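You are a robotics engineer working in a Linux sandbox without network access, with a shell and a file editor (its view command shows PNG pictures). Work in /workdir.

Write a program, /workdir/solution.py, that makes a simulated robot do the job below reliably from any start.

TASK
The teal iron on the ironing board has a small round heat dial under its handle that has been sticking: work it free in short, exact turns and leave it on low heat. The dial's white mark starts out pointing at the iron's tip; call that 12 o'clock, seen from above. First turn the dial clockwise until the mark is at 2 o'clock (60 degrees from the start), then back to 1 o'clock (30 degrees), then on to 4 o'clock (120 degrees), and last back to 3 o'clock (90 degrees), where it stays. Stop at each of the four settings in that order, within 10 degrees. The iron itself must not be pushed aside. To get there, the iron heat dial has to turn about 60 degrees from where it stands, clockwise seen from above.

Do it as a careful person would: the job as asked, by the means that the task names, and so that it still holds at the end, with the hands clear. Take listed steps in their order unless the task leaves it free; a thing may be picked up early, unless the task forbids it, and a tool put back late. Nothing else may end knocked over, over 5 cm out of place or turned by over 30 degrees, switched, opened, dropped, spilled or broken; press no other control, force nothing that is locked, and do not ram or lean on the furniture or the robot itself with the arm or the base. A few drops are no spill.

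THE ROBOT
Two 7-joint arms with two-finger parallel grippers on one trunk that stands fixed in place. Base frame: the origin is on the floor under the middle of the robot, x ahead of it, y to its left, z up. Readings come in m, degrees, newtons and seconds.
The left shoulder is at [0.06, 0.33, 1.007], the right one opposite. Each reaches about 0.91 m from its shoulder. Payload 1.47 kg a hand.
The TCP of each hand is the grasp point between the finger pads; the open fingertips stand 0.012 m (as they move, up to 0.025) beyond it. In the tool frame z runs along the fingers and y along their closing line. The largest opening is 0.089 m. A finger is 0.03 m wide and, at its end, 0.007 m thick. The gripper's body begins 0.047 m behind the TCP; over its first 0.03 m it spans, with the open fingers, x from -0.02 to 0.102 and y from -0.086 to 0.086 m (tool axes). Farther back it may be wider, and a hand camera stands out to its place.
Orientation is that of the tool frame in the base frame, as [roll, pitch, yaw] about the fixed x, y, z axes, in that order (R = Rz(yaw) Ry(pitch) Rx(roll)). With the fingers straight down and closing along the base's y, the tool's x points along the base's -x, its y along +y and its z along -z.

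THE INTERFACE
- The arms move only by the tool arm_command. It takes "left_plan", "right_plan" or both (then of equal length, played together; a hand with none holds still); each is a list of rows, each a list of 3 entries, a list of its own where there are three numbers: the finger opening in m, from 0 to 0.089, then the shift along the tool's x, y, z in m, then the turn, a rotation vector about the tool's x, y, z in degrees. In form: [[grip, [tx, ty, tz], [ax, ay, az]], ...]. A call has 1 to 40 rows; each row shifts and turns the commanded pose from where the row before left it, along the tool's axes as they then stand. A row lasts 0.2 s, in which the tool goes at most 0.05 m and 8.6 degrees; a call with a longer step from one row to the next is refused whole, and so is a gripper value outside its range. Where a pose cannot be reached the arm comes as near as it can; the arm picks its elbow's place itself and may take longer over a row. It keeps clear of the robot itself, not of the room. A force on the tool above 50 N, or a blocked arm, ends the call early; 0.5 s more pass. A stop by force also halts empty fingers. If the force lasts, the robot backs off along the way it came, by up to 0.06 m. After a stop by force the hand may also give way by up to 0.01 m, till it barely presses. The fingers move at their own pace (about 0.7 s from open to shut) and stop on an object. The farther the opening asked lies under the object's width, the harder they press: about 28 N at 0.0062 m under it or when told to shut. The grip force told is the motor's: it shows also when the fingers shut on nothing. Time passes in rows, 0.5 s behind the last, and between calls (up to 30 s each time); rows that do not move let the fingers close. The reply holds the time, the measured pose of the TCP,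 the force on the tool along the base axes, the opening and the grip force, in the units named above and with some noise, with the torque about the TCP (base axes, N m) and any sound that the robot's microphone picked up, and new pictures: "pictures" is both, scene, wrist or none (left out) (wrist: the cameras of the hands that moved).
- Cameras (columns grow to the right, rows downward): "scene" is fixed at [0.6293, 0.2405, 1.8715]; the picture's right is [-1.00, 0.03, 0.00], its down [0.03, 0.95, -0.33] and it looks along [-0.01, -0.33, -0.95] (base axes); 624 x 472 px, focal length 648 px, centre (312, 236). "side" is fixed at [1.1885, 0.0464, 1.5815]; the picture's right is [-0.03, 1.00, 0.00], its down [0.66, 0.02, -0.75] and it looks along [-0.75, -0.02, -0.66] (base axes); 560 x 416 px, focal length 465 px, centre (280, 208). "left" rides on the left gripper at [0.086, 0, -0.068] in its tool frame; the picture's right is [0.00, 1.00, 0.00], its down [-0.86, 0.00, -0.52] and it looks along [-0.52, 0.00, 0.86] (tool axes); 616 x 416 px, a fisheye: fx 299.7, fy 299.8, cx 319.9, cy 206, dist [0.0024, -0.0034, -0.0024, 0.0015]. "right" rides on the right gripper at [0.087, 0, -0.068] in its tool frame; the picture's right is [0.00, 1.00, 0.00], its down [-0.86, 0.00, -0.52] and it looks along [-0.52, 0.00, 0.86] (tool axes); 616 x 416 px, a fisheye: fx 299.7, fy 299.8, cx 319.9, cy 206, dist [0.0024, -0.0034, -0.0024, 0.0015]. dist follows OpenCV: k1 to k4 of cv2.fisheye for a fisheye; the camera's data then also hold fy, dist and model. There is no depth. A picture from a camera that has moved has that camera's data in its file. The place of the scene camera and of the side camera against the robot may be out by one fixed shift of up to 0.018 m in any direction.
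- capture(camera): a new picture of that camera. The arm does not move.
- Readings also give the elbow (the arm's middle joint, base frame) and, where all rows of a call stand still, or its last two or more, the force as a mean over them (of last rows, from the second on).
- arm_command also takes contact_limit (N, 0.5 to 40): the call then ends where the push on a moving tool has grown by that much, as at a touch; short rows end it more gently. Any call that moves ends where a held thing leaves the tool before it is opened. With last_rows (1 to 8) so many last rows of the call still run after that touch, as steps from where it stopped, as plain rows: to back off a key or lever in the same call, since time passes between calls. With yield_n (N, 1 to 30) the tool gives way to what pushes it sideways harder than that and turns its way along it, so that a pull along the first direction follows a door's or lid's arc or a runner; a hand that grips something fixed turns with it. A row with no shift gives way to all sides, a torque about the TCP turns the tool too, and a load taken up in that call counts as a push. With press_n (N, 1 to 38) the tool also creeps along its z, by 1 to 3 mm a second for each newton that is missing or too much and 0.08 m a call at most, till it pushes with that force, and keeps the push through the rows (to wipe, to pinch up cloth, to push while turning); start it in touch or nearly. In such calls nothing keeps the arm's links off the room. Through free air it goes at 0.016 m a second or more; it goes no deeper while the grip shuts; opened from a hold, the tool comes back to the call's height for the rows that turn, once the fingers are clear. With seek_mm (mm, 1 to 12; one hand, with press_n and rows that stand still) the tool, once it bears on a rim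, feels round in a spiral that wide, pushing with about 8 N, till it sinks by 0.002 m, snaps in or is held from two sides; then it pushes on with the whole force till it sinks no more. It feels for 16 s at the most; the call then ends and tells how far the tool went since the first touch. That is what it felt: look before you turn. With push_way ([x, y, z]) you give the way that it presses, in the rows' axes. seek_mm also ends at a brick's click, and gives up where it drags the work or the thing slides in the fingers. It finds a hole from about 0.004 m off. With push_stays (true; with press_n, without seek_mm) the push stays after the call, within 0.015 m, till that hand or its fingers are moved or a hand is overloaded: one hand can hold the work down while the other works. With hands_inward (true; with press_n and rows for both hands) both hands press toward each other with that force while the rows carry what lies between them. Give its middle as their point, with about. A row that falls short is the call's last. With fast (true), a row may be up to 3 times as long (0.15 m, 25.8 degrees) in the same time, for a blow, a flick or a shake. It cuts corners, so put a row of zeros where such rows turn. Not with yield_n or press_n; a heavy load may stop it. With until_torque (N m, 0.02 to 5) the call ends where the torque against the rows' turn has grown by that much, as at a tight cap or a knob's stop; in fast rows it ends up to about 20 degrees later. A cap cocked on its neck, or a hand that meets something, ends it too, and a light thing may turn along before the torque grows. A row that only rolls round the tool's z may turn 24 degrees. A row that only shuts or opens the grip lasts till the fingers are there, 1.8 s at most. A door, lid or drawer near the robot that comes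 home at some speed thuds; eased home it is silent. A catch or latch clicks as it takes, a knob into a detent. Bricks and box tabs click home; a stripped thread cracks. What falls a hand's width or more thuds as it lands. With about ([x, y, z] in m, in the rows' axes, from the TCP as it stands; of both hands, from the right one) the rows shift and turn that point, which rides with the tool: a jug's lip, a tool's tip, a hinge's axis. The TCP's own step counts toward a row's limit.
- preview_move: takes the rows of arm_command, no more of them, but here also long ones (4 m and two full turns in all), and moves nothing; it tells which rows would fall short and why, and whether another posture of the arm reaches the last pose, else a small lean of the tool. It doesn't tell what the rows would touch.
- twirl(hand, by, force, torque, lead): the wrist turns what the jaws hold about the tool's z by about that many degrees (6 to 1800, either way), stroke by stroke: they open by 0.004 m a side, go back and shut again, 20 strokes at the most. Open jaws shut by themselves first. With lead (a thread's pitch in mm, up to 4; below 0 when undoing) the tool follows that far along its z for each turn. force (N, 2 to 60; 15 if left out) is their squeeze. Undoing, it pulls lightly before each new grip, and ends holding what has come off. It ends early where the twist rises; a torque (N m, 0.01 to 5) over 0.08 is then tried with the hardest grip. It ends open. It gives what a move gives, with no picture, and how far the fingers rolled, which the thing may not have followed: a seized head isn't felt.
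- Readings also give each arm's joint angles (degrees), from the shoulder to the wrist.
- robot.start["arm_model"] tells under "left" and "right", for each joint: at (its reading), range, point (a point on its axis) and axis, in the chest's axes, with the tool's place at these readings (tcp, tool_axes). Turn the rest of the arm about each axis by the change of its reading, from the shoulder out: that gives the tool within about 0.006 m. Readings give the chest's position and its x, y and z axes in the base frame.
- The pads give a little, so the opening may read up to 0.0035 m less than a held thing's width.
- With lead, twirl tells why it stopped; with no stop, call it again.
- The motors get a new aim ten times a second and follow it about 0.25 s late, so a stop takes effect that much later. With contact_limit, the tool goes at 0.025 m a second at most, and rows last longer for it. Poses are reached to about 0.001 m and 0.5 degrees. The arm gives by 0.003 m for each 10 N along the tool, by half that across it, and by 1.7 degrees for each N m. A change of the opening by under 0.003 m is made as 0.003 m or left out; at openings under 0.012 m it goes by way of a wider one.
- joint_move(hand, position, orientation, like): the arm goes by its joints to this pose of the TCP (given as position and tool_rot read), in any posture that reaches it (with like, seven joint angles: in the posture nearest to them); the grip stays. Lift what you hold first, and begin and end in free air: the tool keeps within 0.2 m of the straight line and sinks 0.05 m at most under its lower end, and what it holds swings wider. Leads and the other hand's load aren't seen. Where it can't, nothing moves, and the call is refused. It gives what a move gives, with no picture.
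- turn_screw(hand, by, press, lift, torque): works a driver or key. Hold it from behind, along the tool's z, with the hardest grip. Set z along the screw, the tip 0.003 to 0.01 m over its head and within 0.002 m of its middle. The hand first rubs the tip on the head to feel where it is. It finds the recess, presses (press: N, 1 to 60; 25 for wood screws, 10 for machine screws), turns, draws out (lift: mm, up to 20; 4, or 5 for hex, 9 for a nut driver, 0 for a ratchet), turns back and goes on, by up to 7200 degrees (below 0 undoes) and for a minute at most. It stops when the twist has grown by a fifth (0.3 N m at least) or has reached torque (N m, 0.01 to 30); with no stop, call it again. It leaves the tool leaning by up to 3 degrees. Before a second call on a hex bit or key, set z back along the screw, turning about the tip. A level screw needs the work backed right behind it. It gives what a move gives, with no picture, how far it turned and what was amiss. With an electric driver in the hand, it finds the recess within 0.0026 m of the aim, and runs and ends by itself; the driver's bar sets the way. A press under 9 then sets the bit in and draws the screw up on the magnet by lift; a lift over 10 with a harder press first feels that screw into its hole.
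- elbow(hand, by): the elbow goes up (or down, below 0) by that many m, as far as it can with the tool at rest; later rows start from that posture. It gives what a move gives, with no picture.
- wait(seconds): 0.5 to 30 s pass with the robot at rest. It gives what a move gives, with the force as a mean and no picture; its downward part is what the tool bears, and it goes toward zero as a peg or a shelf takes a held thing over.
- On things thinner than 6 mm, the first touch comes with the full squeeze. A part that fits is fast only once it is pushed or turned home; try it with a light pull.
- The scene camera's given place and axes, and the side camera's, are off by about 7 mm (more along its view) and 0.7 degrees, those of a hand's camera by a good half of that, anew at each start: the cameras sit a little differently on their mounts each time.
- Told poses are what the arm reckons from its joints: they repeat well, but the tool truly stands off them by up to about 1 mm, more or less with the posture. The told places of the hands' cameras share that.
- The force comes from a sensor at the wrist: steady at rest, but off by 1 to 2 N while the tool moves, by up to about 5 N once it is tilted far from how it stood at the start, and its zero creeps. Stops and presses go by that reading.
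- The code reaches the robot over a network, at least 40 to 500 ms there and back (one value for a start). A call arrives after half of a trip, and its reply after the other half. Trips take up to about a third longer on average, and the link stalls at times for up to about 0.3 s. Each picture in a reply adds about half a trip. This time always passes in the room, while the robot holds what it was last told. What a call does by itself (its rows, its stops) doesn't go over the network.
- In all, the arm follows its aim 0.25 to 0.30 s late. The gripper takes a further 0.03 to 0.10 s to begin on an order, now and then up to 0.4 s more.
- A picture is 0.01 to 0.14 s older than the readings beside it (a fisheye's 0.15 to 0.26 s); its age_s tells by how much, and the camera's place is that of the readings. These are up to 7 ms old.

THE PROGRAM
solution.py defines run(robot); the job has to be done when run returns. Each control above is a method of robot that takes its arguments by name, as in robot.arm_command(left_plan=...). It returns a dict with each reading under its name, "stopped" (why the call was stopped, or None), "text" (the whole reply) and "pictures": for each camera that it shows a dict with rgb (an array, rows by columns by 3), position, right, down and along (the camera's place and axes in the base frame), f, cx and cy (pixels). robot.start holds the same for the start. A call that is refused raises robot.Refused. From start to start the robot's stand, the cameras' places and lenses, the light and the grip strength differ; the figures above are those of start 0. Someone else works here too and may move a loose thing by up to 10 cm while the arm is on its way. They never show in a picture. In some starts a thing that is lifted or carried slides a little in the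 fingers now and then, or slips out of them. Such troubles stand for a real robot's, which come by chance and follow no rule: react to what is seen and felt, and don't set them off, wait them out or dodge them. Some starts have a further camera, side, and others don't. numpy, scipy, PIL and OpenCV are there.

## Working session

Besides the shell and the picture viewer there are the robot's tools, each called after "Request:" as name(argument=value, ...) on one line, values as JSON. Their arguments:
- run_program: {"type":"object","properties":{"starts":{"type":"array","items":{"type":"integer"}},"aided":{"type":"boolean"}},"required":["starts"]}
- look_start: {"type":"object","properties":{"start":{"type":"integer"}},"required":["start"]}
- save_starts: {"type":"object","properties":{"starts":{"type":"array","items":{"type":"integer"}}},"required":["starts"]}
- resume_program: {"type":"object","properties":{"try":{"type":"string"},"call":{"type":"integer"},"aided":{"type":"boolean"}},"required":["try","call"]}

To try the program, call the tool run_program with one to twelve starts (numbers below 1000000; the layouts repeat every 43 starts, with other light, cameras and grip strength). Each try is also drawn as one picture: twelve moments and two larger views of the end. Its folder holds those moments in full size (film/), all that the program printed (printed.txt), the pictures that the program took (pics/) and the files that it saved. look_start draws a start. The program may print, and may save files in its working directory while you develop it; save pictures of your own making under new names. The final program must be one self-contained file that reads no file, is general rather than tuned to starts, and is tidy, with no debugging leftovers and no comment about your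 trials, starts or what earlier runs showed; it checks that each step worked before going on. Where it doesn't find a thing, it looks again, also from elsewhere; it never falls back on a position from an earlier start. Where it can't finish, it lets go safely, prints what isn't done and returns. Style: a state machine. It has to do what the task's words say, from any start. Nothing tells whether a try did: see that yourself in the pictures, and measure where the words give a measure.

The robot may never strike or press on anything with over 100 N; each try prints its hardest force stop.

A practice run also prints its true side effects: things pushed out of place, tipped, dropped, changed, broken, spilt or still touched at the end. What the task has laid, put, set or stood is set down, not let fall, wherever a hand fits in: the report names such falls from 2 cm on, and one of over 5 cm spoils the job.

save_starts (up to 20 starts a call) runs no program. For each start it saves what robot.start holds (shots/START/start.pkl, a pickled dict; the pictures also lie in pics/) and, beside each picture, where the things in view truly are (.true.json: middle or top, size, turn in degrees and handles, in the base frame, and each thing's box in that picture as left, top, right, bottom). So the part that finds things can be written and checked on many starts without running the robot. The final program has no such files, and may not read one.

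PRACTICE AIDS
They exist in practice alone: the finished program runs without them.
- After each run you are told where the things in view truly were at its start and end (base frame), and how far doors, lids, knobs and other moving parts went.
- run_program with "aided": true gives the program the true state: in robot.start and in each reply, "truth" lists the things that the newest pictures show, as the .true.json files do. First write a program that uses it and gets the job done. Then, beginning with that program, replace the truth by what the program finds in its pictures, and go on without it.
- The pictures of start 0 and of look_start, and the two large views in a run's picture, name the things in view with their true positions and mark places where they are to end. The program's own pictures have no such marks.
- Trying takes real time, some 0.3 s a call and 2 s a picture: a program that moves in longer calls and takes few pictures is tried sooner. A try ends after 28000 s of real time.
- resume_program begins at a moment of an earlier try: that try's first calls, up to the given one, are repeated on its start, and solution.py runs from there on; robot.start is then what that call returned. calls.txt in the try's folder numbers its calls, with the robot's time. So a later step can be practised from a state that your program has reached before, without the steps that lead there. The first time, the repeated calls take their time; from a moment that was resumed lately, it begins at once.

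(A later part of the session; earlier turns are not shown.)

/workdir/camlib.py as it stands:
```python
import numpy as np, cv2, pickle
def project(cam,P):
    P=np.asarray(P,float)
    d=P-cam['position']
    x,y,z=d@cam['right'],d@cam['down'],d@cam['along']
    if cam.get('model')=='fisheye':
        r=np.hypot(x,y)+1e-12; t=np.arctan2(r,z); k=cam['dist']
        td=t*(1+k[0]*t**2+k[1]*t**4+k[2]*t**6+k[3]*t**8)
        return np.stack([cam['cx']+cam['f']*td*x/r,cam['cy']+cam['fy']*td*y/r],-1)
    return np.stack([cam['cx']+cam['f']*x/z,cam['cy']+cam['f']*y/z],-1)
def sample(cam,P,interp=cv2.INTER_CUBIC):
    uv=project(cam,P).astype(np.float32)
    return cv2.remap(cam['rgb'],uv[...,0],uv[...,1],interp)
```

```bash
cd /workdir; cut -c1-1200 runs/005_start0/printed.txt | head -34
```

```text
fingers t 4.3 err [ 0.  -0.3  0. ] [-0.1 -0.  -0.2] z 1.02 F [-0.3, -0.6, -0.3] [-0.04, -0.08, 0.04] 0.0887 0.1 [  25    4  -23  120   87   37 -109]  0.0 [0.829, 0.041, 0.939] 45.0
fingers t 5.8 err [ 0.1 -0.2  0.1] [-0.1 -0.  -0.2] z 1.0201 F [-0.3, -0.6, -0.4] [-0.05, -0.1, 0.05] 0.05 0.1 [  25    4  -23  120   87   37 -109]  0.0 [0.829, 0.041, 0.939] 45.0
far     t 7.8 err [-0.4 -0.5  0. ] [-0.   0.  -0.2] z 1.0 F [-0.3, -0.4, -0.5] [-0.1, -0.1, 0.03] 0.05 0.1 [  20   21  -12  105  109   38 -123]  0.0 [0.829, 0.041, 0.939] 45.0
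front   t 9.5 err [-0.3 -0.3  0.4] [0.  0.1 0. ] z 0.9564 F [-0.5, -0.5, -0.1] [-0.08, -0.05, 0.07] 0.05 0.2 [  16   34   -9  102  135   57 -146]  0.0 [0.829, 0.041, 0.939] 45.0
near    t 11.0 err [ 0.  -0.3  0.1] [0.1 0.2 0. ] z 0.9561 F [-0.2, -0.4, -0.5] [-0.13, -0.08, 0.02] 0.05 0.0 [  18   41   -8   90  136   52 -144]  0.0 [0.829, 0.041, 0.939] 45.0
in      t 13.6 err [-0.  -0.3 -0.1] [0.1 0.2 0.1] z 0.9559 F [-0.6, -0.2, -0.8] [-0.16, -0.12, 0.05] 0.05 0.0 [  20   47   -8   80  136   47 -141]  0.0 [0.829, 0.041, 0.939] 45.0
up      t 15.7 err [0. 0. 0.] [0. 0. 0.] z 0.958 F [-0.3, 0.0, -1.7] [-0.14, -0.13, -0.01] 0.05 0.1 [  20   47   -8   80  136   47 -141] stopped in row 7 (left hand): the force on the tool changed  0.0 [0.829, 0.041, 0.939] 45.0
mid     t 16.9 err [-0.1 -0.2  0.1] [0.1 0.2 0. ] z 0.9561 F [-0.6, -0.4, -0.8] [-0.15, -0.12, 0.07] 0.05 0.1 [  20   47   -8   80  136   47 -141]  0.0 [0.829, 0.041, 0.939] 45.0
down    t 19.2 err [0. 0. 0.] [0. 0. 0.] z 0.9533 F [-0.1, -0.5, 0.0] [-0.18, -0.14, 0.04] 0.05 0.0 [  19   48   -8   80  136   48 -142] stopped in row 8 (left hand): the force on the tool changed  0.0 [0.829, 0.041, 0.939] 45.0
mid     t 20.5 err [0.1 0.  0.1] [-0.  0.  0.] z 0.9552 F [-0.3, -0.2, -0.6] [-0.14, -0.1, 0.02] 0.05 0.1 [  19   47   -8   80  136   48 -141]  0.0 [0.829, 0.041, 0.939] 45.0
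{'stopped': None, 'text': 'every row is in reach', 'every row is in reach': '', 'truth': [{'name': 'iron heat dial', 'centre': [0.829, 0.041, 0.939], 'handles': [[0.829, 0.041, 0.94]], 'moves': 'turns', 'axis': [0.0, 0.0, -1.0], 'pivot': [0.829, 0.041, 0.934], 'now': 0.0, 'shut_open': [0.0, 270.0]}, {'name': 'iron', 'centre': [0.818, 0.03, 0.936], 'size': [0.28, 0.115, 0.151], 'yaw': 45.0, 'tilt': 0, 'foot_top_z': [0.86, 1.012], 'handles': [[0.825, 0.037, 0.989]]}], 'pictures': {}}
grip    t 22.6 err [0.1 0.1 0.1] [-0.   0.   0.1] z 0.9552 F [-0.2, -0.1, -0.6] [-0.11, -0.06, -0.02] 0.0405 26.9 [  19   47   -8   80  136   48 -141]  0.1 [0.829, 0.041, 0.939] 45.0
to15    t 24.9 err [-0.2  0.2  0.1] [-0.4 -0.2  0. ] z 0.9552 F [-0.5, 0.1, 0.0] [-0.13, -0.03, 0.05] 0.0405 27.0 [  15   54  -10   70  118   61 -128]  15.0 [0.829, 0.041, 0.939] 45.0
open    t 26.5 err [0.8 0.1 0.1] [ 0.1 -0.2  0.1] z 0.9552 F [-0.1, -0.5, -0.5] [-0.13, -0.06, 0.02] 0.0488 0.0 [  15   54  -10   70  118   61 -128]  15.1 [0.829, 0.041, 0.939] 45.0
back    t 29.8 err [-0.   0.1 -0.6] [-0.1 -0.1  0. ] z 0.9545 F [-0.1, 0.1, -0.2] [-0.1, -0.08, -0.04] 0.0488 0.1 [  23   45   -8   83  157   39 -157]  15.1 [0.829, 0.041, 0.939] 45.0
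grip    t 31.3 err [ 0.3  0.1 -0. ] [-0.1 -0.   0. ] z 0.9551 F [-0.5, -0.1, -0.3] [-0.09, -0.09, 0.02] 0.0405 27.5 [  23   45   -8   83  157   39 -157]  15.2 [0.829, 0.041, 0.939] 45.0
to45    t 34.6 err [-0.2 -0.1 -0.1] [-0.1  0.2 -0.2] z 0.955 F [-3.3, 0.5, 0.2] [-0.11, -0.06, 0.0] 0.0405 27.3 [  14   56   -9   68  115   63 -126]  45.5 [0.829, 0.041, 0.939] 45.0
open    t 36.2 err [-0.3 -0.1 -0.1] [-0.2  0.2 -0.3] z 0.955 F [-0.2, -0.4, -0.4] [-0.12, -0.05, 0.02] 0.0488 0.1 [  14   56   -9   68  115   63 -126]  45.5 [0.829, 0.041, 0.939] 45.0
back    t 38.5 err [ 0.4 -0.1 -0.1] [-0.3 -0.2  0.1] z 0.955 F [-0.7, -0.4, -0.5] [-0.12, -0.08, 0.08] 0.0488 0.1 [  17   48   -6   79  133   49 -140]  45.5 [0.829, 0.041, 0.939] 45.0
grip    t 40.6 err [ 0.3 -0.2 -0.2] [-0.3 -0.2  0.1] z 0.9549 F [-1.1, -0.3, -0.6] [-0.12, -0.13, 0.08] 0.0405 27.3 [  17   48   -6   79  133   49 -140]  45.1 [0.829, 0.041, 0.939] 45.0
to60    t 42.9 err [-0.  -0.5  0.2] [ 0.   0.2 -0.3] z 0.9553 F [0.2, -0.3, -0.2] [-0.09, -0.06, 0.0] 0.0405 27.6 [  13   56   -8   67  115   62 -126]  60.4 [0.829, 0.041, 0.939] 45.0
to30    t 46.2 err [0.6 0.1 0.1] [ 0.1 -0.  -0.1] z 0.9552 F [-0.2, -0.7, -0.2] [0.02, -0.16, -0.02] 0.0405 27.2 [  22   45   -6   82  157   38 -158]  30.2 [0.829, 0.041, 0.939] 45.0
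to45    t 48.7 err [ 0.3 -0.1  0.1] [-0.1  0.  -0.1] z 0.9552 F [0.3, -0.3, -0.5] [-0.16, -0.02, 0.0] 0.0405 27.6 [  17   48   -5   79  132   48 -140]  45.2 [0.829, 0.041, 0.939] 45.0
open    t 50.3 err [ 0.3 -0.1  0.1] [-0.1  0.  -0.1] z 0.9552 F [-0.1, -0.3, -0.5] [-0.14, -0.09, 0.0] 0.0488 0.1 [  17   48   -5   79  132   48 -140]  45.1 [0.829, 0.041, 0.939] 45.0
back    t 52.6 err [0.4 0.5 0.1] [-0.3 -0.2 -0.1] z 0.9552 F [-0.6, 0.0, -0.5] [-0.12, -0.11, 0.0] 0.0488 0.1 [  22   45   -5   82  157   39 -158]  45.1 [0.829, 0.041, 0.939] 45.0
grip    t 54.1 err [ 0.3  0.1 -0. ] [-0.3 -0.2 -0.2] z 0.9551 F [-0.5, 0.1, -0.6] [-0.17, -0.2, -0.04] 0.04 27.3 [  22   45   -5   82  157   39 -158]  44.7 [0.829, 0.041, 0.939] 45.0
to75    t 57.5 err [ 0.2  0.1 -0. ] [-0.2  0.3 -0.4] z 0.9551 F [-3.0, 0.7, 0.1] [-0.06, -0.02, -0.04] 0.04 27.0 [  12   56   -7   67  114   62 -126]  74.8 [0.829, 0.041, 0.939] 45.0
open    t 59.0 err [ 0.1  0.1 -0.1] [-0.1 -0.2 -0.4] z 0.955 F [-0.1, -0.2, -0.4] [-0.11, -0.05, -0.01] 0.0495 0.0 [  12   56   -7   67  114   62 -127]  74.8 [0.829, 0.041, 0.939] 45.0
back    t 62.3 err [0.6 0.4 0.2] [-0.1 -0.2 -0.2] z 0.9553 F [-0.4, -0.4, -0.5] [-0.12, -0.11, 0.05] 0.0495 0.0 [  21   45   -4   82  156   38 -158]  74.8 [0.829, 0.041, 0.939] 45.0
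grip    t 64.4 err [ 0.5 -0.2  0.1] [-0.1 -0.2 -0.2] z 0.9552 F [-0.7, -0.9, -0.2] [-0.09, -0.07, 0.07] 0.0405 27.1 [  21   45   -4   82  156   38 -158]  74.2 [0.829, 0.041, 0.939] 45.0
to105   t 67.7 err [ 0.3 -0.4  0.3] [-0.   0.3 -0.4] z 0.9554 F [-2.8, -1.6, 0.1] [-0.08, 0.04, 0.03] 0.0405 27.4 [  12   56   -6   67  113   62 -126]  104.4 [0.829, 0.041, 0.939] 45.0
open    t 69.3 err [ 0.4  0.3 -0. ] [-0.   0.  -0.2] z 0.9551 F [-0.4, -0.2, -0.5] [-0.13, -0.06, 0.03] 0.0488 0.0 [  12   56   -6   67  113   62 -127]  104.7 [0.829, 0.041, 0.939] 45.0
back    t 71.6 err [ 0.3  0.6 -0.6] [-0.3 -0.1 -0.4] z 0.9545 F [-0.3, -0.2, -0.4] [-0.12, -0.08, 0.02] 0.0488 0.1 [  15   48   -3   79  131   48 -141]  104.7 [0.829, 0.041, 0.939] 45.0
grip    t 73.7 err [ 0.  -0.1 -0.4] [-0.3 -0.1  0. ] z 0.9547 F [-3.4, 0.3, -0.4] [-0.13, -0.07, -0.06] 0.04 27.2 [  15   48   -3   79  131   48 -141]  103.0 [0.829, 0.04, 0.939] 45.0
```

Request:
run_program(starts=[1,2,3,4,5,6,7], aided=true)

```text
start 1: the program ran to its end; ended at 92 s after 41 calls; force stops 0; side effects: none; picture: runs/006_start1/film.png
truly, at the start (base frame, m): iron heat dial middle [0.758, 0.112, 0.939], turned to 0.0 degrees (shut 0.0, open 270.0); iron middle [0.748, 0.101, 0.936], turned 45.0 degrees
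truly, at the end (base frame, m): iron heat dial middle [0.758, 0.111, 0.939], turned to 89.6 degrees (shut 0.0, open 270.0); iron middle [0.748, 0.101, 0.936], turned 45.0 degrees
truly, parts that move: iron heat dial turns from 0 (shut) to 270 (open) degrees: 0 at the start, 0 to 118.7 on the way, 89.6 at the end
  -0.1] [ 0.1  0.3 -0.2] z 0.9539 F [1.2, -0.2, 0.8] [0.08, 0.06, 0.01] 0.0399 27.3 [  -2   40    5   93  108   65 -137]  74.3 [0.758, 0.111, 0.939] 45.0
open    t 63.0 err [-0.2  0.  -0. ] [ 0.1  0.3 -0.1] z 0.954 F [0.2, -0.5, 0.1] [0.02, 0.0, 0.0] 0.0498 0.1 [  -2   40    5   93  108   65 -137]  74.3 [0.758, 0.111, 0.939] 45.0
back    t 66.5 err [-0.7 -0.3 -0. ] [-0.1  0.1  0.1] z 0.954 F [0.4, -0.3, 0.6] [0.04, 0.07, 0.0] 0.0498 0.0 [   5   30    8  108  153   47 -166]  74.3 [0.758, 0.111, 0.939] 45.0
grip    t 68.7 err [-0.8 -0.2 -0.2] [-0.1  0.2  0.1] z 0.9538 F [0.5, -0.5, 0.5] [0.03, 0.09, 0.01] 0.0407 27.0 [   5   30    8  108  153   47 -166]  74.3 [0.758, 0.111, 0.939] 45.0
to105   t 72.1 err [-0.4  0.3 -0.5] [0.  0.3 0.3] z 0.9535 F [1.3, -0.4, 0.6] [0.07, 0.02, 0.0] 0.0407 27.6 [  -2   40    5   94  108   65 -137]  104.1 [0.758, 0.111, 0.939] 45.0
open    t 73.8 err [-0.3  0.3 -0.5] [ 0.   0.3 -0.1] z 0.9535 F [0.3, -0.6, 0.3] [0.04, 0.01, -0.01] 0.049 0.1 [  -2   40    5   93  108   66 -137]  104.1 [0.758, 0.111, 0.939] 45.0
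back    t 76.3 err [ 0.  -0.1  0.1] [-0.2  0.1 -0.2] z 0.9541 F [0.3, -0.6, 0.5] [0.05, 0.03, 0.02] 0.049 0.1 [   0   34    7  103  127   55 -150]  104.1 [0.758, 0.111, 0.939] 45.0
grip    t 77.9 err [-0.1 -0.2 -0. ] [-0.2  0.1 -0.3] z 0.954 F [0.2, -0.5, 0.5] [0.08, 0.12, 0.02] 0.0399 27.4 [   0   34    7  103  127   55 -150]  104.0 [0.758, 0.111, 0.939] 45.0
to120   t 80.4 err [-0.4 -0.5 -0.1] [0.1 0.3 0.1] z 0.9539 F [1.1, -0.3, 0.7] [0.08, 0.02, -0.01] 0.0399 27.4 [  -2   40    5   93  108   65 -137]  118.7 [0.758, 0.111, 0.939] 45.0
to90    t 83.9 err [-0.4 -0.4 -0.4] [-0.  -0.1  0.2] z 0.9536 F [0.1, -1.1, 0.4] [0.02, 0.0, -0.04] 0.0399 27.0 [   5   30    8  108  153   47 -166]  88.7 [0.758, 0.111, 0.939] 45.0
open    t 85.6 err [-0.2  0.2 -0. ] [-0.  -0.1  0.1] z 0.954 F [0.4, -0.3, 0.4] [0.03, 0.04, -0.01] 0.0498 0.0 [   5   30    8  108  153   47 -166]  89.6 [0.758, 0.111, 0.939] 45.0
back    t 88.0 err [-0.5  0.2 -0.2] [-0.   0.   0.2] z 0.9538 F [0.4, -0.5, 0.4] [0.04, 0.03, 0.0] 0.0498 0.1 [   1   33    8  104  131   53 -152]  89.6 [0.758, 0.111, 0.939] 45.0
out     t 89.8 err [-0.4  0.3 -0.3] [-0.   0.   0.2] z 0.9537 F [0.4, -0.3, 0.5] [0.04, 0.04, -0.01] 0.0498 0.1 [  -2   27    6  113  129   58 -153]  89.6 [0.758, 0.111, 0.939] 45.0
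far     t 91.8 err [-0.3  0.2 -0.1] [0.2 0.1 0.2] z 0.9999 F [0.4, -0.4, 0.5] [0.06, 0.06, 0.0] 0.0498 0.0 [  -2    8    4  122  105   42 -128]  89.6 [0.758, 0.111, 0.939] 45.0

start 2: the program ran to its end; ended at 84 s after 41 calls; force stops 0; side effects: none; picture: runs/006_start2/film.png
truly, at the start (base frame, m): iron heat dial middle [0.793, 0.076, 0.939], turned to 0.0 degrees (shut 0.0, open 270.0); iron middle [0.783, 0.066, 0.936], turned 45.0 degrees
truly, at the end (base frame, m): iron heat dial middle [0.793, 0.075, 0.939], turned to 89.6 degrees (shut 0.0, open 270.0); iron middle [0.782, 0.065, 0.936], turned 45.0 degrees
truly, parts that move: iron heat dial turns from 0 (shut) to 270 (open) degrees: 0 at the start, 0 to 118.8 on the way, 89.6 at the end
1  0.3  0.1] z 0.9538 F [2.5, -0.6, 0.8] [0.03, -0.04, -0.14] 0.04 20.1 [   2   47    5   82  108   61 -134]  74.3 [0.793, 0.075, 0.939] 45.0
open    t 57.5 err [-0.   0.3 -0.3] [-0.1  0.3  0.1] z 0.9538 F [1.6, -1.2, 0.5] [0.05, 0.04, -0.13] 0.0488 0.0 [   2   47    5   82  108   61 -134]  74.3 [0.793, 0.075, 0.939] 45.0
back    t 60.8 err [-0.4  0.1  0.2] [-0.2  0.3  0. ] z 0.9543 F [2.5, -0.7, 1.4] [0.1, 0.17, -0.11] 0.0488 0.0 [   9   37    8   96  154   42 -166]  74.3 [0.793, 0.075, 0.939] 45.0
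grip    t 62.3 err [-0.4  0.1  0.1] [-0.2  0.3 -0.1] z 0.9542 F [2.2, -0.6, 1.3] [0.1, 0.14, -0.11] 0.0403 19.7 [   9   37    8   96  154   42 -166]  74.2 [0.793, 0.076, 0.939] 45.0
to105   t 65.7 err [-0.1  0.3 -0.2] [-0.2  0.4  0.1] z 0.9539 F [2.6, -0.9, 0.7] [0.07, 0.02, -0.15] 0.0403 18.9 [   0   47    8   82  107   60 -134]  104.0 [0.793, 0.075, 0.939] 45.0
open    t 67.2 err [-0.1  0.3 -0.2] [-0.2  0.4  0.1] z 0.9539 F [1.8, -1.1, 0.2] [0.03, 0.01, -0.16] 0.0491 0.1 [   0   47    8   82  107   60 -134]  104.0 [0.793, 0.075, 0.939] 45.0
back    t 69.5 err [-0.5 -0.   0.3] [ 0.   0.1 -0.1] z 0.9544 F [2.1, -0.9, 0.8] [0.09, 0.09, -0.14] 0.0491 0.1 [   2   40   10   92  127   48 -149]  104.0 [0.793, 0.075, 0.939] 45.0
grip    t 71.2 err [-0.5  0.1  0.2] [ 0.   0.1 -0.1] z 0.9543 F [2.0, -0.7, 1.0] [0.07, 0.05, -0.16] 0.04 20.0 [   2   40   10   92  127   48 -149]  104.0 [0.793, 0.075, 0.939] 45.0
to120   t 73.6 err [-0.4  0.3  0.3] [0.2 0.3 0.1] z 0.9544 F [2.1, -1.2, 0.8] [0.09, 0.01, -0.13] 0.04 19.5 [   0   47    8   82  107   60 -134]  118.8 [0.793, 0.075, 0.939] 45.0
to90    t 76.9 err [-0.5 -0.2  0.3] [0.3 0.3 0.1] z 0.9544 F [-0.1, -0.8, 1.1] [0.13, 0.11, -0.19] 0.04 18.9 [   7   37   10   96  154   41 -167]  88.7 [0.793, 0.075, 0.939] 45.0
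open    t 78.5 err [-0.3  0.2 -0.2] [-0.1  0.5  0. ] z 0.9539 F [2.5, -0.5, 1.3] [0.09, 0.17, -0.13] 0.0497 0.0 [   7   37   10   96  154   41 -167]  89.6 [0.793, 0.075, 0.939] 45.0
back    t 80.8 err [ 0.2  0.  -0. ] [-0.1  0.3  0.1] z 0.9541 F [2.2, -0.8, 0.8] [0.09, 0.08, -0.15] 0.0497 0.0 [   2   40   11   92  131   47 -151]  89.6 [0.793, 0.075, 0.939] 45.0
out     t 82.4 err [-0.6 -0.  -0.1] [-0.1  0.3  0.1] z 0.954 F [2.3, -0.9, 0.7] [0.07, 0.06, -0.13] 0.0497 0.0 [  -1   33   10  103  130   52 -152]  89.6 [0.793, 0.075, 0.939] 45.0
far     t 84.3 err [-0.1  0.7  0.4] [0.2 0.3 0.4] z 1.0004 F [1.2, -1.3, 0.3] [0.09, 0.07, 0.03] 0.0497 0.0 [  -1   14    8  114  106   36 -127]  89.6 [0.793, 0.075, 0.939] 45.0

start 3: the program ran to its end; ended at 87 s after 41 calls; force stops 0; side effects: none; picture: runs/006_start3/film.png
truly, at the start (base frame, m): iron heat dial middle [0.829, 0.041, 0.939], turned to 0.0 degrees (shut 0.0, open 270.0); iron middle [0.818, 0.03, 0.936], turned 45.0 degrees
truly, at the end (base frame, m): iron heat dial middle [0.83, 0.041, 0.939], turned to 89.7 degrees (shut 0.0, open 270.0); iron middle [0.819, 0.03, 0.936], turned 45.0 degrees
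truly, parts that move: iron heat dial turns from 0 (shut) to 270 (open) degrees: 0 at the start, 0 to 118.4 on the way, 89.7 at the end
-0.07, 0.08, -0.03] 0.04 22.0 [  15   56  -12   68  117   64 -126]  73.8 [0.829, 0.041, 0.939] 45.0
open    t 59.5 err [ 0.2 -0.3 -0.3] [-0.1  0.  -0.3] z 0.9542 F [-0.4, -0.1, -0.3] [-0.06, -0.07, -0.04] 0.0496 0.1 [  15   56  -12   68  117   64 -126]  73.8 [0.829, 0.041, 0.939] 45.0
back    t 62.9 err [-0.2 -0.5 -0.1] [-0.2 -0.4 -0.2] z 0.9544 F [-0.3, -0.1, -0.3] [-0.1, -0.09, -0.05] 0.0496 0.1 [  25   45   -9   83  158   40 -156]  73.8 [0.829, 0.041, 0.939] 45.0
grip    t 64.5 err [-0.2 -0.5  0. ] [-0.1 -0.4 -0.2] z 0.9545 F [-0.2, -0.1, -0.3] [-0.11, -0.09, -0.07] 0.0404 21.8 [  25   45   -9   83  158   40 -156]  73.7 [0.83, 0.041, 0.939] 45.0
to105   t 67.9 err [ 0.1 -0.4  0. ] [-0.1  0.1 -0.1] z 0.9545 F [0.7, 0.3, -0.1] [-0.05, -0.09, -0.03] 0.0404 22.2 [  15   56  -11   68  117   63 -126]  103.4 [0.829, 0.041, 0.939] 45.0
open    t 69.5 err [ 0.2 -0.4  0. ] [-0.1  0.1 -0.5] z 0.9545 F [-0.4, 0.0, -0.3] [-0.06, -0.08, -0.04] 0.0488 0.1 [  14   56  -11   67  116   64 -126]  103.5 [0.829, 0.041, 0.939] 45.0
back    t 71.8 err [ 0.  -0.4 -0.2] [-0.2 -0.3 -0.4] z 0.9543 F [-0.4, 0.0, -0.2] [-0.06, -0.07, -0.06] 0.0488 0.0 [  18   48   -8   79  133   50 -139]  103.5 [0.829, 0.041, 0.939] 45.0
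grip    t 73.4 err [ 0.  -0.4 -0.3] [-0.2 -0.2 -0.4] z 0.9542 F [-0.5, -0.1, -0.3] [-0.1, -0.07, -0.04] 0.04 22.3 [  18   48   -8   79  133   50 -139]  103.6 [0.829, 0.041, 0.939] 45.0
to120   t 75.8 err [-0.1 -0.3 -0.3] [-0.2 -0.1 -0.2] z 0.9542 F [0.2, 0.1, 0.2] [-0.07, 0.08, -0.03] 0.04 22.0 [  14   56  -10   68  116   63 -126]  118.4 [0.829, 0.041, 0.939] 45.0
to90    t 79.2 err [-0.4 -0.5  0.1] [ 0.2 -0.3 -0.4] z 0.9546 F [-0.6, -0.5, -0.2] [-0.11, -0.14, -0.1] 0.04 21.3 [  23   45   -7   83  157   39 -157]  88.5 [0.83, 0.041, 0.939] 45.0
open    t 80.8 err [-0.4 -0.5  0.1] [ 0.3 -0.2 -0.3] z 0.9546 F [-0.3, 0.1, -0.3] [-0.09, -0.08, -0.08] 0.0496 0.0 [  23   45   -7   83  157   39 -157]  89.7 [0.83, 0.041, 0.939] 45.0
back    t 83.2 err [ 0.3 -0.3 -0.1] [ 0.2 -0.3 -0.2] z 0.9544 F [-0.2, -0.1, -0.3] [-0.08, -0.08, -0.07] 0.0496 0.0 [  18   47   -7   80  135   48 -142]  89.7 [0.83, 0.041, 0.939] 45.0
out     t 84.8 err [ 0.1 -0.   0.1] [ 0.2 -0.3 -0.2] z 0.9546 F [-0.3, 0.0, -0.3] [-0.07, -0.08, -0.06] 0.0496 0.1 [  16   40   -7   92  135   53 -145]  89.7 [0.83, 0.041, 0.939] 45.0
far     t 86.8 err [0.5 0.3 0.3] [-0.  -0.2 -0.1] z 1.0003 F [-0.2, -0.2, -0.2] [-0.07, -0.04, -0.05] 0.0496 0.1 [  18   22  -10  105  109   38 -124]  89.7 [0.83, 0.041, 0.939] 45.0

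start 4: the program ran to its end; ended at 93 s after 41 calls; force stops 0; side effects: none; picture: runs/006_start4/film.png
truly, at the start (base frame, m): iron heat dial middle [0.758, 0.112, 0.939], turned to 0.0 degrees (shut 0.0, open 270.0); iron middle [0.748, 0.101, 0.936], turned 45.0 degrees
truly, at the end (base frame, m): iron heat dial middle [0.758, 0.111, 0.939], turned to 89.7 degrees (shut 0.0, open 270.0); iron middle [0.747, 0.101, 0.936], turned 45.0 degrees
truly, parts that move: iron heat dial turns from 0 (shut) to 270 (open) degrees: 0 at the start, 0 to 118.8 on the way, 89.7 at the end
0, -1.6, 0.0] [0.08, 0.13, -0.06] 0.0402 21.5 [  -2   40    5   93  107   65 -137]  74.2 [0.758, 0.111, 0.939] 45.0
open    t 63.1 err [ 0.1 -0.1 -0.1] [ 0.5  0.4 -0.2] z 0.9537 F [-0.8, 0.0, -0.5] [0.01, 0.02, -0.05] 0.0488 0.0 [  -2   40    5   93  107   65 -137]  74.2 [0.758, 0.111, 0.939] 45.0
back    t 66.6 err [-0. -0.  0.] [ 0.4  0.4 -0.2] z 0.9538 F [-0.8, -0.7, -0.4] [0.06, 0.02, 0.03] 0.0488 0.0 [   5   30    8  108  152   47 -165]  74.2 [0.758, 0.111, 0.939] 45.0
grip    t 68.5 err [-0.   0.1 -0.1] [ 0.3  0.4 -0.3] z 0.9537 F [-0.7, -0.7, -0.4] [0.09, 0.04, 0.04] 0.0406 21.5 [   5   30    8  108  152   47 -165]  74.3 [0.758, 0.111, 0.939] 45.0
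to105   t 71.9 err [-0.  -0.1  0. ] [ 0.2  0.2 -0.3] z 0.9538 F [-2.3, -1.9, -0.4] [0.03, 0.02, -0.06] 0.0406 21.3 [  -2   40    5   93  107   65 -137]  104.3 [0.758, 0.111, 0.939] 45.0
open    t 73.6 err [ 0.2  0.4 -0.1] [ 0.2  0.2 -0.3] z 0.9537 F [-1.0, -0.3, -0.5] [0.02, 0.0, 0.0] 0.0488 0.1 [  -2   40    5   93  107   65 -137]  104.5 [0.758, 0.111, 0.939] 45.0
back    t 76.2 err [0.1 0.5 0.4] [ 0.2  0.3 -0.4] z 0.9542 F [-0.8, -0.4, -0.2] [0.07, 0.04, -0.02] 0.0488 0.0 [   0   34    7  103  127   54 -149]  104.5 [0.758, 0.111, 0.939] 45.0
grip    t 78.4 err [-0.2 -0.   0.3] [ 0.2  0.3 -0.2] z 0.9541 F [-1.0, -0.5, -0.4] [0.08, -0.08, -0.02] 0.0402 21.6 [   0   34    8  103  127   54 -149]  103.7 [0.758, 0.111, 0.939] 45.0
to120   t 80.9 err [-0.1 -0.1  0.3] [ 0.2  0.3 -0.3] z 0.9541 F [-0.7, 0.1, -0.4] [-0.01, 0.03, -0.01] 0.0402 21.2 [  -2   40    5   93  107   65 -137]  118.8 [0.758, 0.111, 0.939] 45.0
to90    t 84.4 err [-0.2  0.1 -0.1] [ 0.4  0.3 -0.2] z 0.9537 F [-3.2, -0.5, -0.2] [0.06, -0.02, -0.05] 0.0402 21.1 [   5   30    8  108  152   46 -166]  88.5 [0.758, 0.111, 0.939] 45.0
open    t 86.1 err [-0.2  0.1 -0.1] [ 0.4  0.3 -0.1] z 0.9537 F [-0.7, -0.5, -0.5] [0.07, 0.0, 0.01] 0.0495 0.1 [   5   30    8  108  152   46 -166]  89.7 [0.758, 0.111, 0.939] 45.0
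back    t 88.6 err [ 0.5  0.3 -0.6] [ 0.3  0.3 -0.3] z 0.9532 F [-1.0, -0.4, -0.7] [0.02, -0.01, 0.02] 0.0495 0.1 [   1   33    8  104  130   53 -151]  89.7 [0.758, 0.111, 0.939] 45.0
out     t 90.3 err [-0.4  0.3  0.2] [ 0.3  0.3 -0.2] z 0.954 F [-0.8, -0.2, -0.5] [0.05, 0.0, -0.03] 0.0495 0.1 [  -2   27    7  113  128   57 -152]  89.7 [0.758, 0.111, 0.939] 45.0
far     t 92.4 err [0.5 0.7 0.4] [ 0.4  0.2 -0. ] z 1.0004 F [-0.9, -0.2, -0.4] [0.06, -0.01, 0.0] 0.0495 0.1 [  -3    8    4  122  104   42 -128]  89.7 [0.758, 0.111, 0.939] 45.0

start 5: the program ran to its end; ended at 82 s after 41 calls; force stops 0; side effects: none; picture: runs/006_start5/film.png
truly, at the start (base frame, m): iron heat dial middle [0.793, 0.076, 0.939], turned to 0.0 degrees (shut 0.0, open 270.0); iron middle [0.783, 0.066, 0.936], turned 45.0 degrees
truly, at the end (base frame, m): iron heat dial middle [0.793, 0.076, 0.939], turned to 89.7 degrees (shut 0.0, open 270.0); iron middle [0.783, 0.065, 0.936], turned 45.0 degrees
truly, parts that move: iron heat dial turns from 0 (shut) to 270 (open) degrees: 0 at the start, 0 to 118.3 on the way, 89.7 at the end
 [-0.16, -0.11, -0.07] 0.04 18.1 [   2   47    5   82  109   61 -134]  74.0 [0.793, 0.076, 0.939] 45.0
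open    t 56.0 err [-0.2  0.1  0.3] [-0.3  0.1  0.2] z 0.9537 F [1.3, -0.4, -1.2] [-0.24, -0.11, -0.1] 0.0496 0.0 [   2   47    5   82  109   61 -134]  74.0 [0.793, 0.076, 0.939] 45.0
back    t 59.2 err [0.2 0.1 0. ] [-0.1 -0.3  0.1] z 0.9534 F [1.8, -0.2, -0.4] [-0.13, -0.07, -0.1] 0.0496 0.0 [   9   37    8   96  155   42 -166]  74.0 [0.793, 0.076, 0.939] 45.0
grip    t 60.7 err [-0.  -0.2 -0.1] [-0.  -0.2  0.1] z 0.9533 F [1.4, -0.3, -0.4] [-0.14, -0.11, -0.08] 0.0403 20.6 [   9   37    8   96  155   42 -166]  73.7 [0.793, 0.076, 0.939] 45.0
to105   t 63.9 err [ 0.1 -0.4  0.2] [-0.1  0.2  0. ] z 0.9536 F [1.9, -0.1, -1.1] [-0.28, -0.1, -0.11] 0.0403 21.1 [   1   47    7   82  107   60 -134]  103.8 [0.793, 0.076, 0.939] 45.0
open    t 65.4 err [ 0.1 -0.4  0.2] [-0.1  0.2  0. ] z 0.9536 F [1.4, -0.2, -1.2] [-0.25, -0.11, -0.12] 0.0488 0.1 [   1   47    7   82  107   60 -134]  103.8 [0.793, 0.076, 0.939] 45.0
back    t 67.6 err [ 0.3  0.3 -0.3] [-0.2  0.1 -0.1] z 0.9531 F [1.7, -0.2, -0.6] [-0.16, -0.09, -0.15] 0.0488 0.0 [   3   40   10   92  128   49 -148]  103.8 [0.793, 0.076, 0.939] 45.0
grip    t 69.1 err [ 0.1 -0.  -0.2] [-0.2  0.1 -0.2] z 0.9532 F [1.7, -0.3, -0.8] [-0.19, -0.14, -0.16] 0.04 18.0 [   3   40   10   92  128   49 -148]  103.4 [0.793, 0.076, 0.939] 45.0
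to120   t 71.3 err [-0.  -0.3  0. ] [-0.3  0.1 -0.1] z 0.9534 F [2.2, 0.1, -0.9] [-0.32, 0.09, -0.12] 0.04 18.0 [   0   47    7   82  107   60 -134]  118.3 [0.793, 0.076, 0.939] 45.0
to90    t 74.6 err [-0.2 -0.1 -0.1] [ 0.1 -0.3 -0.2] z 0.9533 F [1.3, -1.1, -0.4] [0.08, -0.14, -0.14] 0.04 17.6 [   7   37   10   96  154   42 -167]  88.5 [0.793, 0.076, 0.939] 45.0
open    t 76.1 err [-0.1  0.3 -0.2] [ 0.   0.2 -0.2] z 0.9532 F [2.0, -0.3, -0.4] [-0.12, -0.06, -0.11] 0.0496 0.0 [   7   37   10   96  154   41 -166]  89.7 [0.793, 0.076, 0.939] 45.0
back    t 78.3 err [ 0.2 -0.2  0. ] [-0.1 -0.1 -0. ] z 0.9534 F [1.8, -0.4, -0.9] [-0.18, -0.12, -0.12] 0.0496 0.1 [   2   40   12   92  130   47 -152]  89.7 [0.793, 0.076, 0.939] 45.0
out     t 79.8 err [-0.7  0.6  0.4] [-0.  -0.1 -0. ] z 0.9538 F [2.2, -0.4, -0.9] [-0.19, -0.11, -0.16] 0.0496 0.1 [  -2   34   12  103  130   52 -153]  89.7 [0.793, 0.076, 0.939] 45.0
far     t 81.7 err [0.2 0.7 0.2] [-0.2 -0.   0.2] z 1.0002 F [1.7, -0.2, -0.6] [-0.13, -0.01, -0.13] 0.0496 0.2 [  -3   14   10  114  106   37 -128]  89.7 [0.793, 0.076, 0.939] 45.0

start 6: the program ran to its end; ended at 88 s after 41 calls; force stops 0; side effects: none; picture: runs/006_start6/film.png
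truly, at the start (base frame, m): iron heat dial middle [0.829, 0.041, 0.939], turned to 0.0 degrees (shut 0.0, open 270.0); iron middle [0.818, 0.03, 0.936], turned 45.0 degrees
truly, at the end (base frame, m): iron heat dial middle [0.829, 0.041, 0.939], turned to 90.3 degrees (shut 0.0, open 270.0); iron middle [0.819, 0.03, 0.936], turned 45.0 degrees
truly, parts that move: iron heat dial turns from 0 (shut) to 270 (open) degrees: 0 at the start, 0 to 116.2 on the way, 90.3 at the end
3] z 0.9535 F [0.7, 1.3, -0.5] [-0.09, 0.19, -0.1] 0.04 21.9 [  13   55   -7   68  115   62 -127]  73.5 [0.829, 0.041, 0.939] 45.0
open    t 60.4 err [ 0.4 -0.1  0.1] [-0.1  0.1  0.4] z 0.9541 F [0.1, 0.9, -0.6] [-0.06, -0.04, -0.11] 0.0488 0.0 [  13   55   -7   68  115   62 -127]  73.5 [0.829, 0.041, 0.939] 45.0
back    t 63.7 err [ 0.3 -0.2 -0.2] [-0.3 -0.3  0.3] z 0.9538 F [0.7, 1.4, 0.4] [0.05, 0.06, -0.25] 0.0488 0.1 [  21   45   -5   82  158   38 -159]  73.5 [0.829, 0.041, 0.939] 45.0
grip    t 65.3 err [-0.2 -1.  -0.1] [-0.3 -0.3  0.2] z 0.9539 F [0.8, -1.0, 0.3] [0.03, 0.03, -0.27] 0.0403 21.6 [  21   45   -5   82  158   39 -159]  72.8 [0.829, 0.04, 0.939] 45.0
to105   t 68.7 err [-0.2 -0.7 -0.1] [-0.2  0.2  0.3] z 0.9539 F [-0.7, 0.0, -0.5] [-0.06, -0.09, -0.15] 0.0403 22.0 [  12   56   -6   68  114   61 -127]  102.7 [0.829, 0.041, 0.939] 45.0
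open    t 70.3 err [ 0.1 -0.2 -0.3] [-0.2  0.2  0.3] z 0.9537 F [0.1, 1.0, -0.6] [-0.07, -0.04, -0.09] 0.0488 0.1 [  12   56   -6   68  114   61 -127]  102.7 [0.829, 0.041, 0.939] 45.0
back    t 72.6 err [ 0.5 -0.3  0.1] [-0.3 -0.3 -0.1] z 0.9541 F [0.3, 1.3, -0.1] [-0.01, 0.0, -0.18] 0.0488 0.0 [  15   48   -3   79  132   48 -141]  102.7 [0.829, 0.041, 0.939] 45.0
grip    t 74.2 err [ 0.2 -1.  -0.6] [-0.3 -0.2  0.2] z 0.9534 F [0.5, -1.1, -0.1] [0.01, 0.01, -0.19] 0.04 22.1 [  16   48   -3   79  132   48 -142]  101.2 [0.829, 0.04, 0.939] 45.0
to120   t 76.5 err [-0.  -0.8 -0.3] [-0.1  0.1  0.3] z 0.9537 F [0.3, -1.5, -0.4] [-0.02, 0.0, -0.14] 0.04 21.8 [  12   55   -6   68  114   61 -127]  116.2 [0.829, 0.04, 0.939] 45.0
to90    t 79.9 err [ 0.2 -0.6 -0.3] [-0.1 -0.2  0.3] z 0.9537 F [0.1, 0.1, 0.3] [0.03, 0.11, -0.28] 0.04 22.2 [  20   45   -3   82  157   38 -160]  86.3 [0.829, 0.041, 0.939] 45.0
open    t 81.5 err [ 0.2 -0.6 -0.3] [-0.1 -0.2  0.3] z 0.9537 F [0.6, 1.4, 0.2] [0.02, 0.03, -0.25] 0.0488 0.0 [  20   45   -3   82  157   38 -160]  90.3 [0.829, 0.041, 0.939] 45.0
back    t 83.8 err [ 0.1 -0.6 -0.3] [-0.1 -0.1  0.4] z 0.9537 F [0.4, 1.1, 0.1] [0.01, 0.02, -0.19] 0.0488 0.1 [  16   47   -2   80  135   46 -144]  90.3 [0.829, 0.041, 0.939] 45.0
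out     t 85.4 err [ 0.  -0.  -0.2] [-0.2 -0.1  0.4] z 0.9538 F [0.3, 1.0, 0.0] [0.0, 0.0, -0.17] 0.0488 0.1 [  13   40   -2   92  135   51 -147]  90.3 [0.829, 0.041, 0.939] 45.0
far     t 88.2 err [-0.  -1.1 -1.6] [-0.1  0.   0.3] z 0.9984 F [0.4, 0.8, 0.3] [-0.01, 0.06, -0.15] 0.0488 0.0 [  14   21   -5  105  109   36 -124]  90.3 [0.829, 0.041, 0.939] 45.0

start 7: the program ran to its end; ended at 91 s after 41 calls; force stops 0; side effects: none; picture: runs/006_start7/film.png
truly, at the start (base frame, m): iron heat dial middle [0.758, 0.112, 0.939], turned to 0.0 degrees (shut 0.0, open 270.0); iron middle [0.748, 0.101, 0.936], turned 45.0 degrees
truly, at the end (base frame, m): iron heat dial middle [0.758, 0.111, 0.939], turned to 90.3 degrees (shut 0.0, open 270.0); iron middle [0.748, 0.101, 0.936], turned 45.0 degrees
truly, parts that move: iron heat dial turns from 0 (shut) to 270 (open) degrees: 0 at the start, 0 to 116.2 on the way, 90.3 at the end
2] [0.2 0.3 0. ] z 0.9538 F [1.8, 0.5, 0.9] [0.08, 0.08, -0.07] 0.04 22.2 [  -2   40    5   93  108   65 -137]  72.8 [0.758, 0.111, 0.939] 45.0
open    t 62.3 err [-0.2 -0.1  0.2] [0.2 0.3 0.1] z 0.9538 F [0.9, 0.0, 0.4] [0.06, 0.06, -0.09] 0.0495 0.0 [  -2   40    5   93  108   65 -137]  72.8 [0.758, 0.111, 0.939] 45.0
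back    t 65.8 err [-0.4  0.6  0.2] [-0.  -0.1 -0.1] z 0.9538 F [1.0, 0.0, 0.4] [0.03, 0.09, -0.03] 0.0495 0.1 [   5   30    8  108  152   48 -165]  72.8 [0.758, 0.111, 0.939] 45.0
grip    t 67.7 err [-0.4 -0.2  0.1] [ 0.  -0.1 -0.2] z 0.9537 F [0.9, -0.3, 0.3] [0.03, 0.06, -0.08] 0.0405 22.1 [   5   30    8  108  152   48 -165]  72.1 [0.758, 0.111, 0.939] 45.0
to105   t 71.2 err [-0.3 -0.3  0.1] [ 0.2  0.3 -0.1] z 0.9537 F [1.1, 0.3, 1.4] [0.14, 0.08, -0.07] 0.0405 22.3 [  -2   40    5   93  108   65 -137]  101.8 [0.758, 0.111, 0.939] 45.0
open    t 72.9 err [-0.3 -0.3  0.1] [ 0.2  0.3 -0.1] z 0.9537 F [0.8, 0.3, 0.9] [0.14, 0.09, -0.09] 0.0488 0.0 [  -2   40    5   93  108   65 -137]  101.8 [0.758, 0.111, 0.939] 45.0
back    t 75.5 err [-0.3  0.3  0.3] [ 0.1  0.3 -0.1] z 0.9539 F [0.9, 0.5, 0.7] [0.09, 0.1, -0.12] 0.0488 0.0 [   0   33    7  103  127   54 -149]  101.8 [0.758, 0.111, 0.939] 45.0
grip    t 77.2 err [-0.5  0.2 -0.4] [ 0.1  0.3 -0.2] z 0.9532 F [0.6, 0.3, 0.6] [0.03, 0.14, -0.07] 0.0405 22.3 [   0   34    7  103  127   54 -150]  101.4 [0.758, 0.111, 0.939] 45.0
to120   t 79.7 err [-0.   0.2 -0.3] [-0.   0.2  0.2] z 0.9533 F [1.4, 0.4, 1.3] [0.07, 0.29, -0.02] 0.0405 21.8 [  -2   40    5   93  108   65 -138]  116.2 [0.758, 0.111, 0.939] 45.0
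to90    t 83.2 err [-0.6 -0.2 -0.4] [ 0.1 -0.1 -0.1] z 0.9532 F [0.4, -0.8, 0.8] [0.04, 0.13, -0.05] 0.04 22.2 [   5   30    8  108  152   47 -166]  86.6 [0.758, 0.111, 0.939] 45.0
open    t 84.9 err [-0.6 -0.1 -0.4] [ 0.1 -0.1 -0.1] z 0.9532 F [0.9, -0.1, 0.7] [0.07, 0.13, -0.03] 0.0488 0.0 [   5   30    8  108  152   47 -166]  90.3 [0.758, 0.111, 0.939] 45.0
back    t 87.4 err [-0.5 -0.1 -0.3] [ 0.2  0.1 -0.2] z 0.9533 F [0.8, 0.3, 0.6] [0.09, 0.1, -0.08] 0.0488 0.0 [   0   33    9  104  130   53 -152]  90.3 [0.758, 0.111, 0.939] 45.0
out     t 89.1 err [-0.3 -0.3 -0.1] [ 0.2  0.1 -0.2] z 0.9535 F [0.7, 0.2, 0.7] [0.08, 0.1, -0.06] 0.0488 0.0 [  -4   27    8  113  128   57 -153]  90.3 [0.758, 0.111, 0.939] 45.0
far     t 91.2 err [-0.1  0.2  0.7] [ 0.3 -0.1 -0. ] z 1.0007 F [0.7, 0.5, 0.5] [0.03, 0.1, -0.1] 0.0488 0.0 [  -4    8    6  122  105   42 -128]  90.3 [0.758, 0.111, 0.939] 45.0
```

```bash
cd /workdir; cat > z.py <<'E'
from camlib import *
V=pickle.load(open('runs/004_start1/views.pkl','rb'))
o=[]
for k,(x0,x1) in ((0,(400,520)),(2,(340,460)),(4,(245,365))):
    im=V[k]['pictures']['left']['rgb'][215:395,x0:x1]
    im=(255*(im/255.)**0.6).astype(np.uint8)
    o.append(cv2.resize(im,None,fx=5,fy=5,interpolation=cv2.INTER_CUBIC))
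cv2.imwrite('pics/a.png',np.hstack(o)[...,::-1])
import glob
ims=[]
for f in sorted(glob.glob('runs/00[56]_*/views.pkl')):
    V=pickle.load(open(f,'rb'))
    ims.append(np.hstack([V[k]['pictures']['left']['rgb'][:, 120:520] for k in (0,2,4,10)]))
cv2.imwrite('pics/b.png',cv2.resize(np.hstack([np.vstack(ims[:4]),np.vstack(ims[4:])]),None,fx=0.62,fy=0.62,interpolation=cv2.INTER_AREA)[...,::-1])
E
python3 z.py
```

```text
(no output)
```

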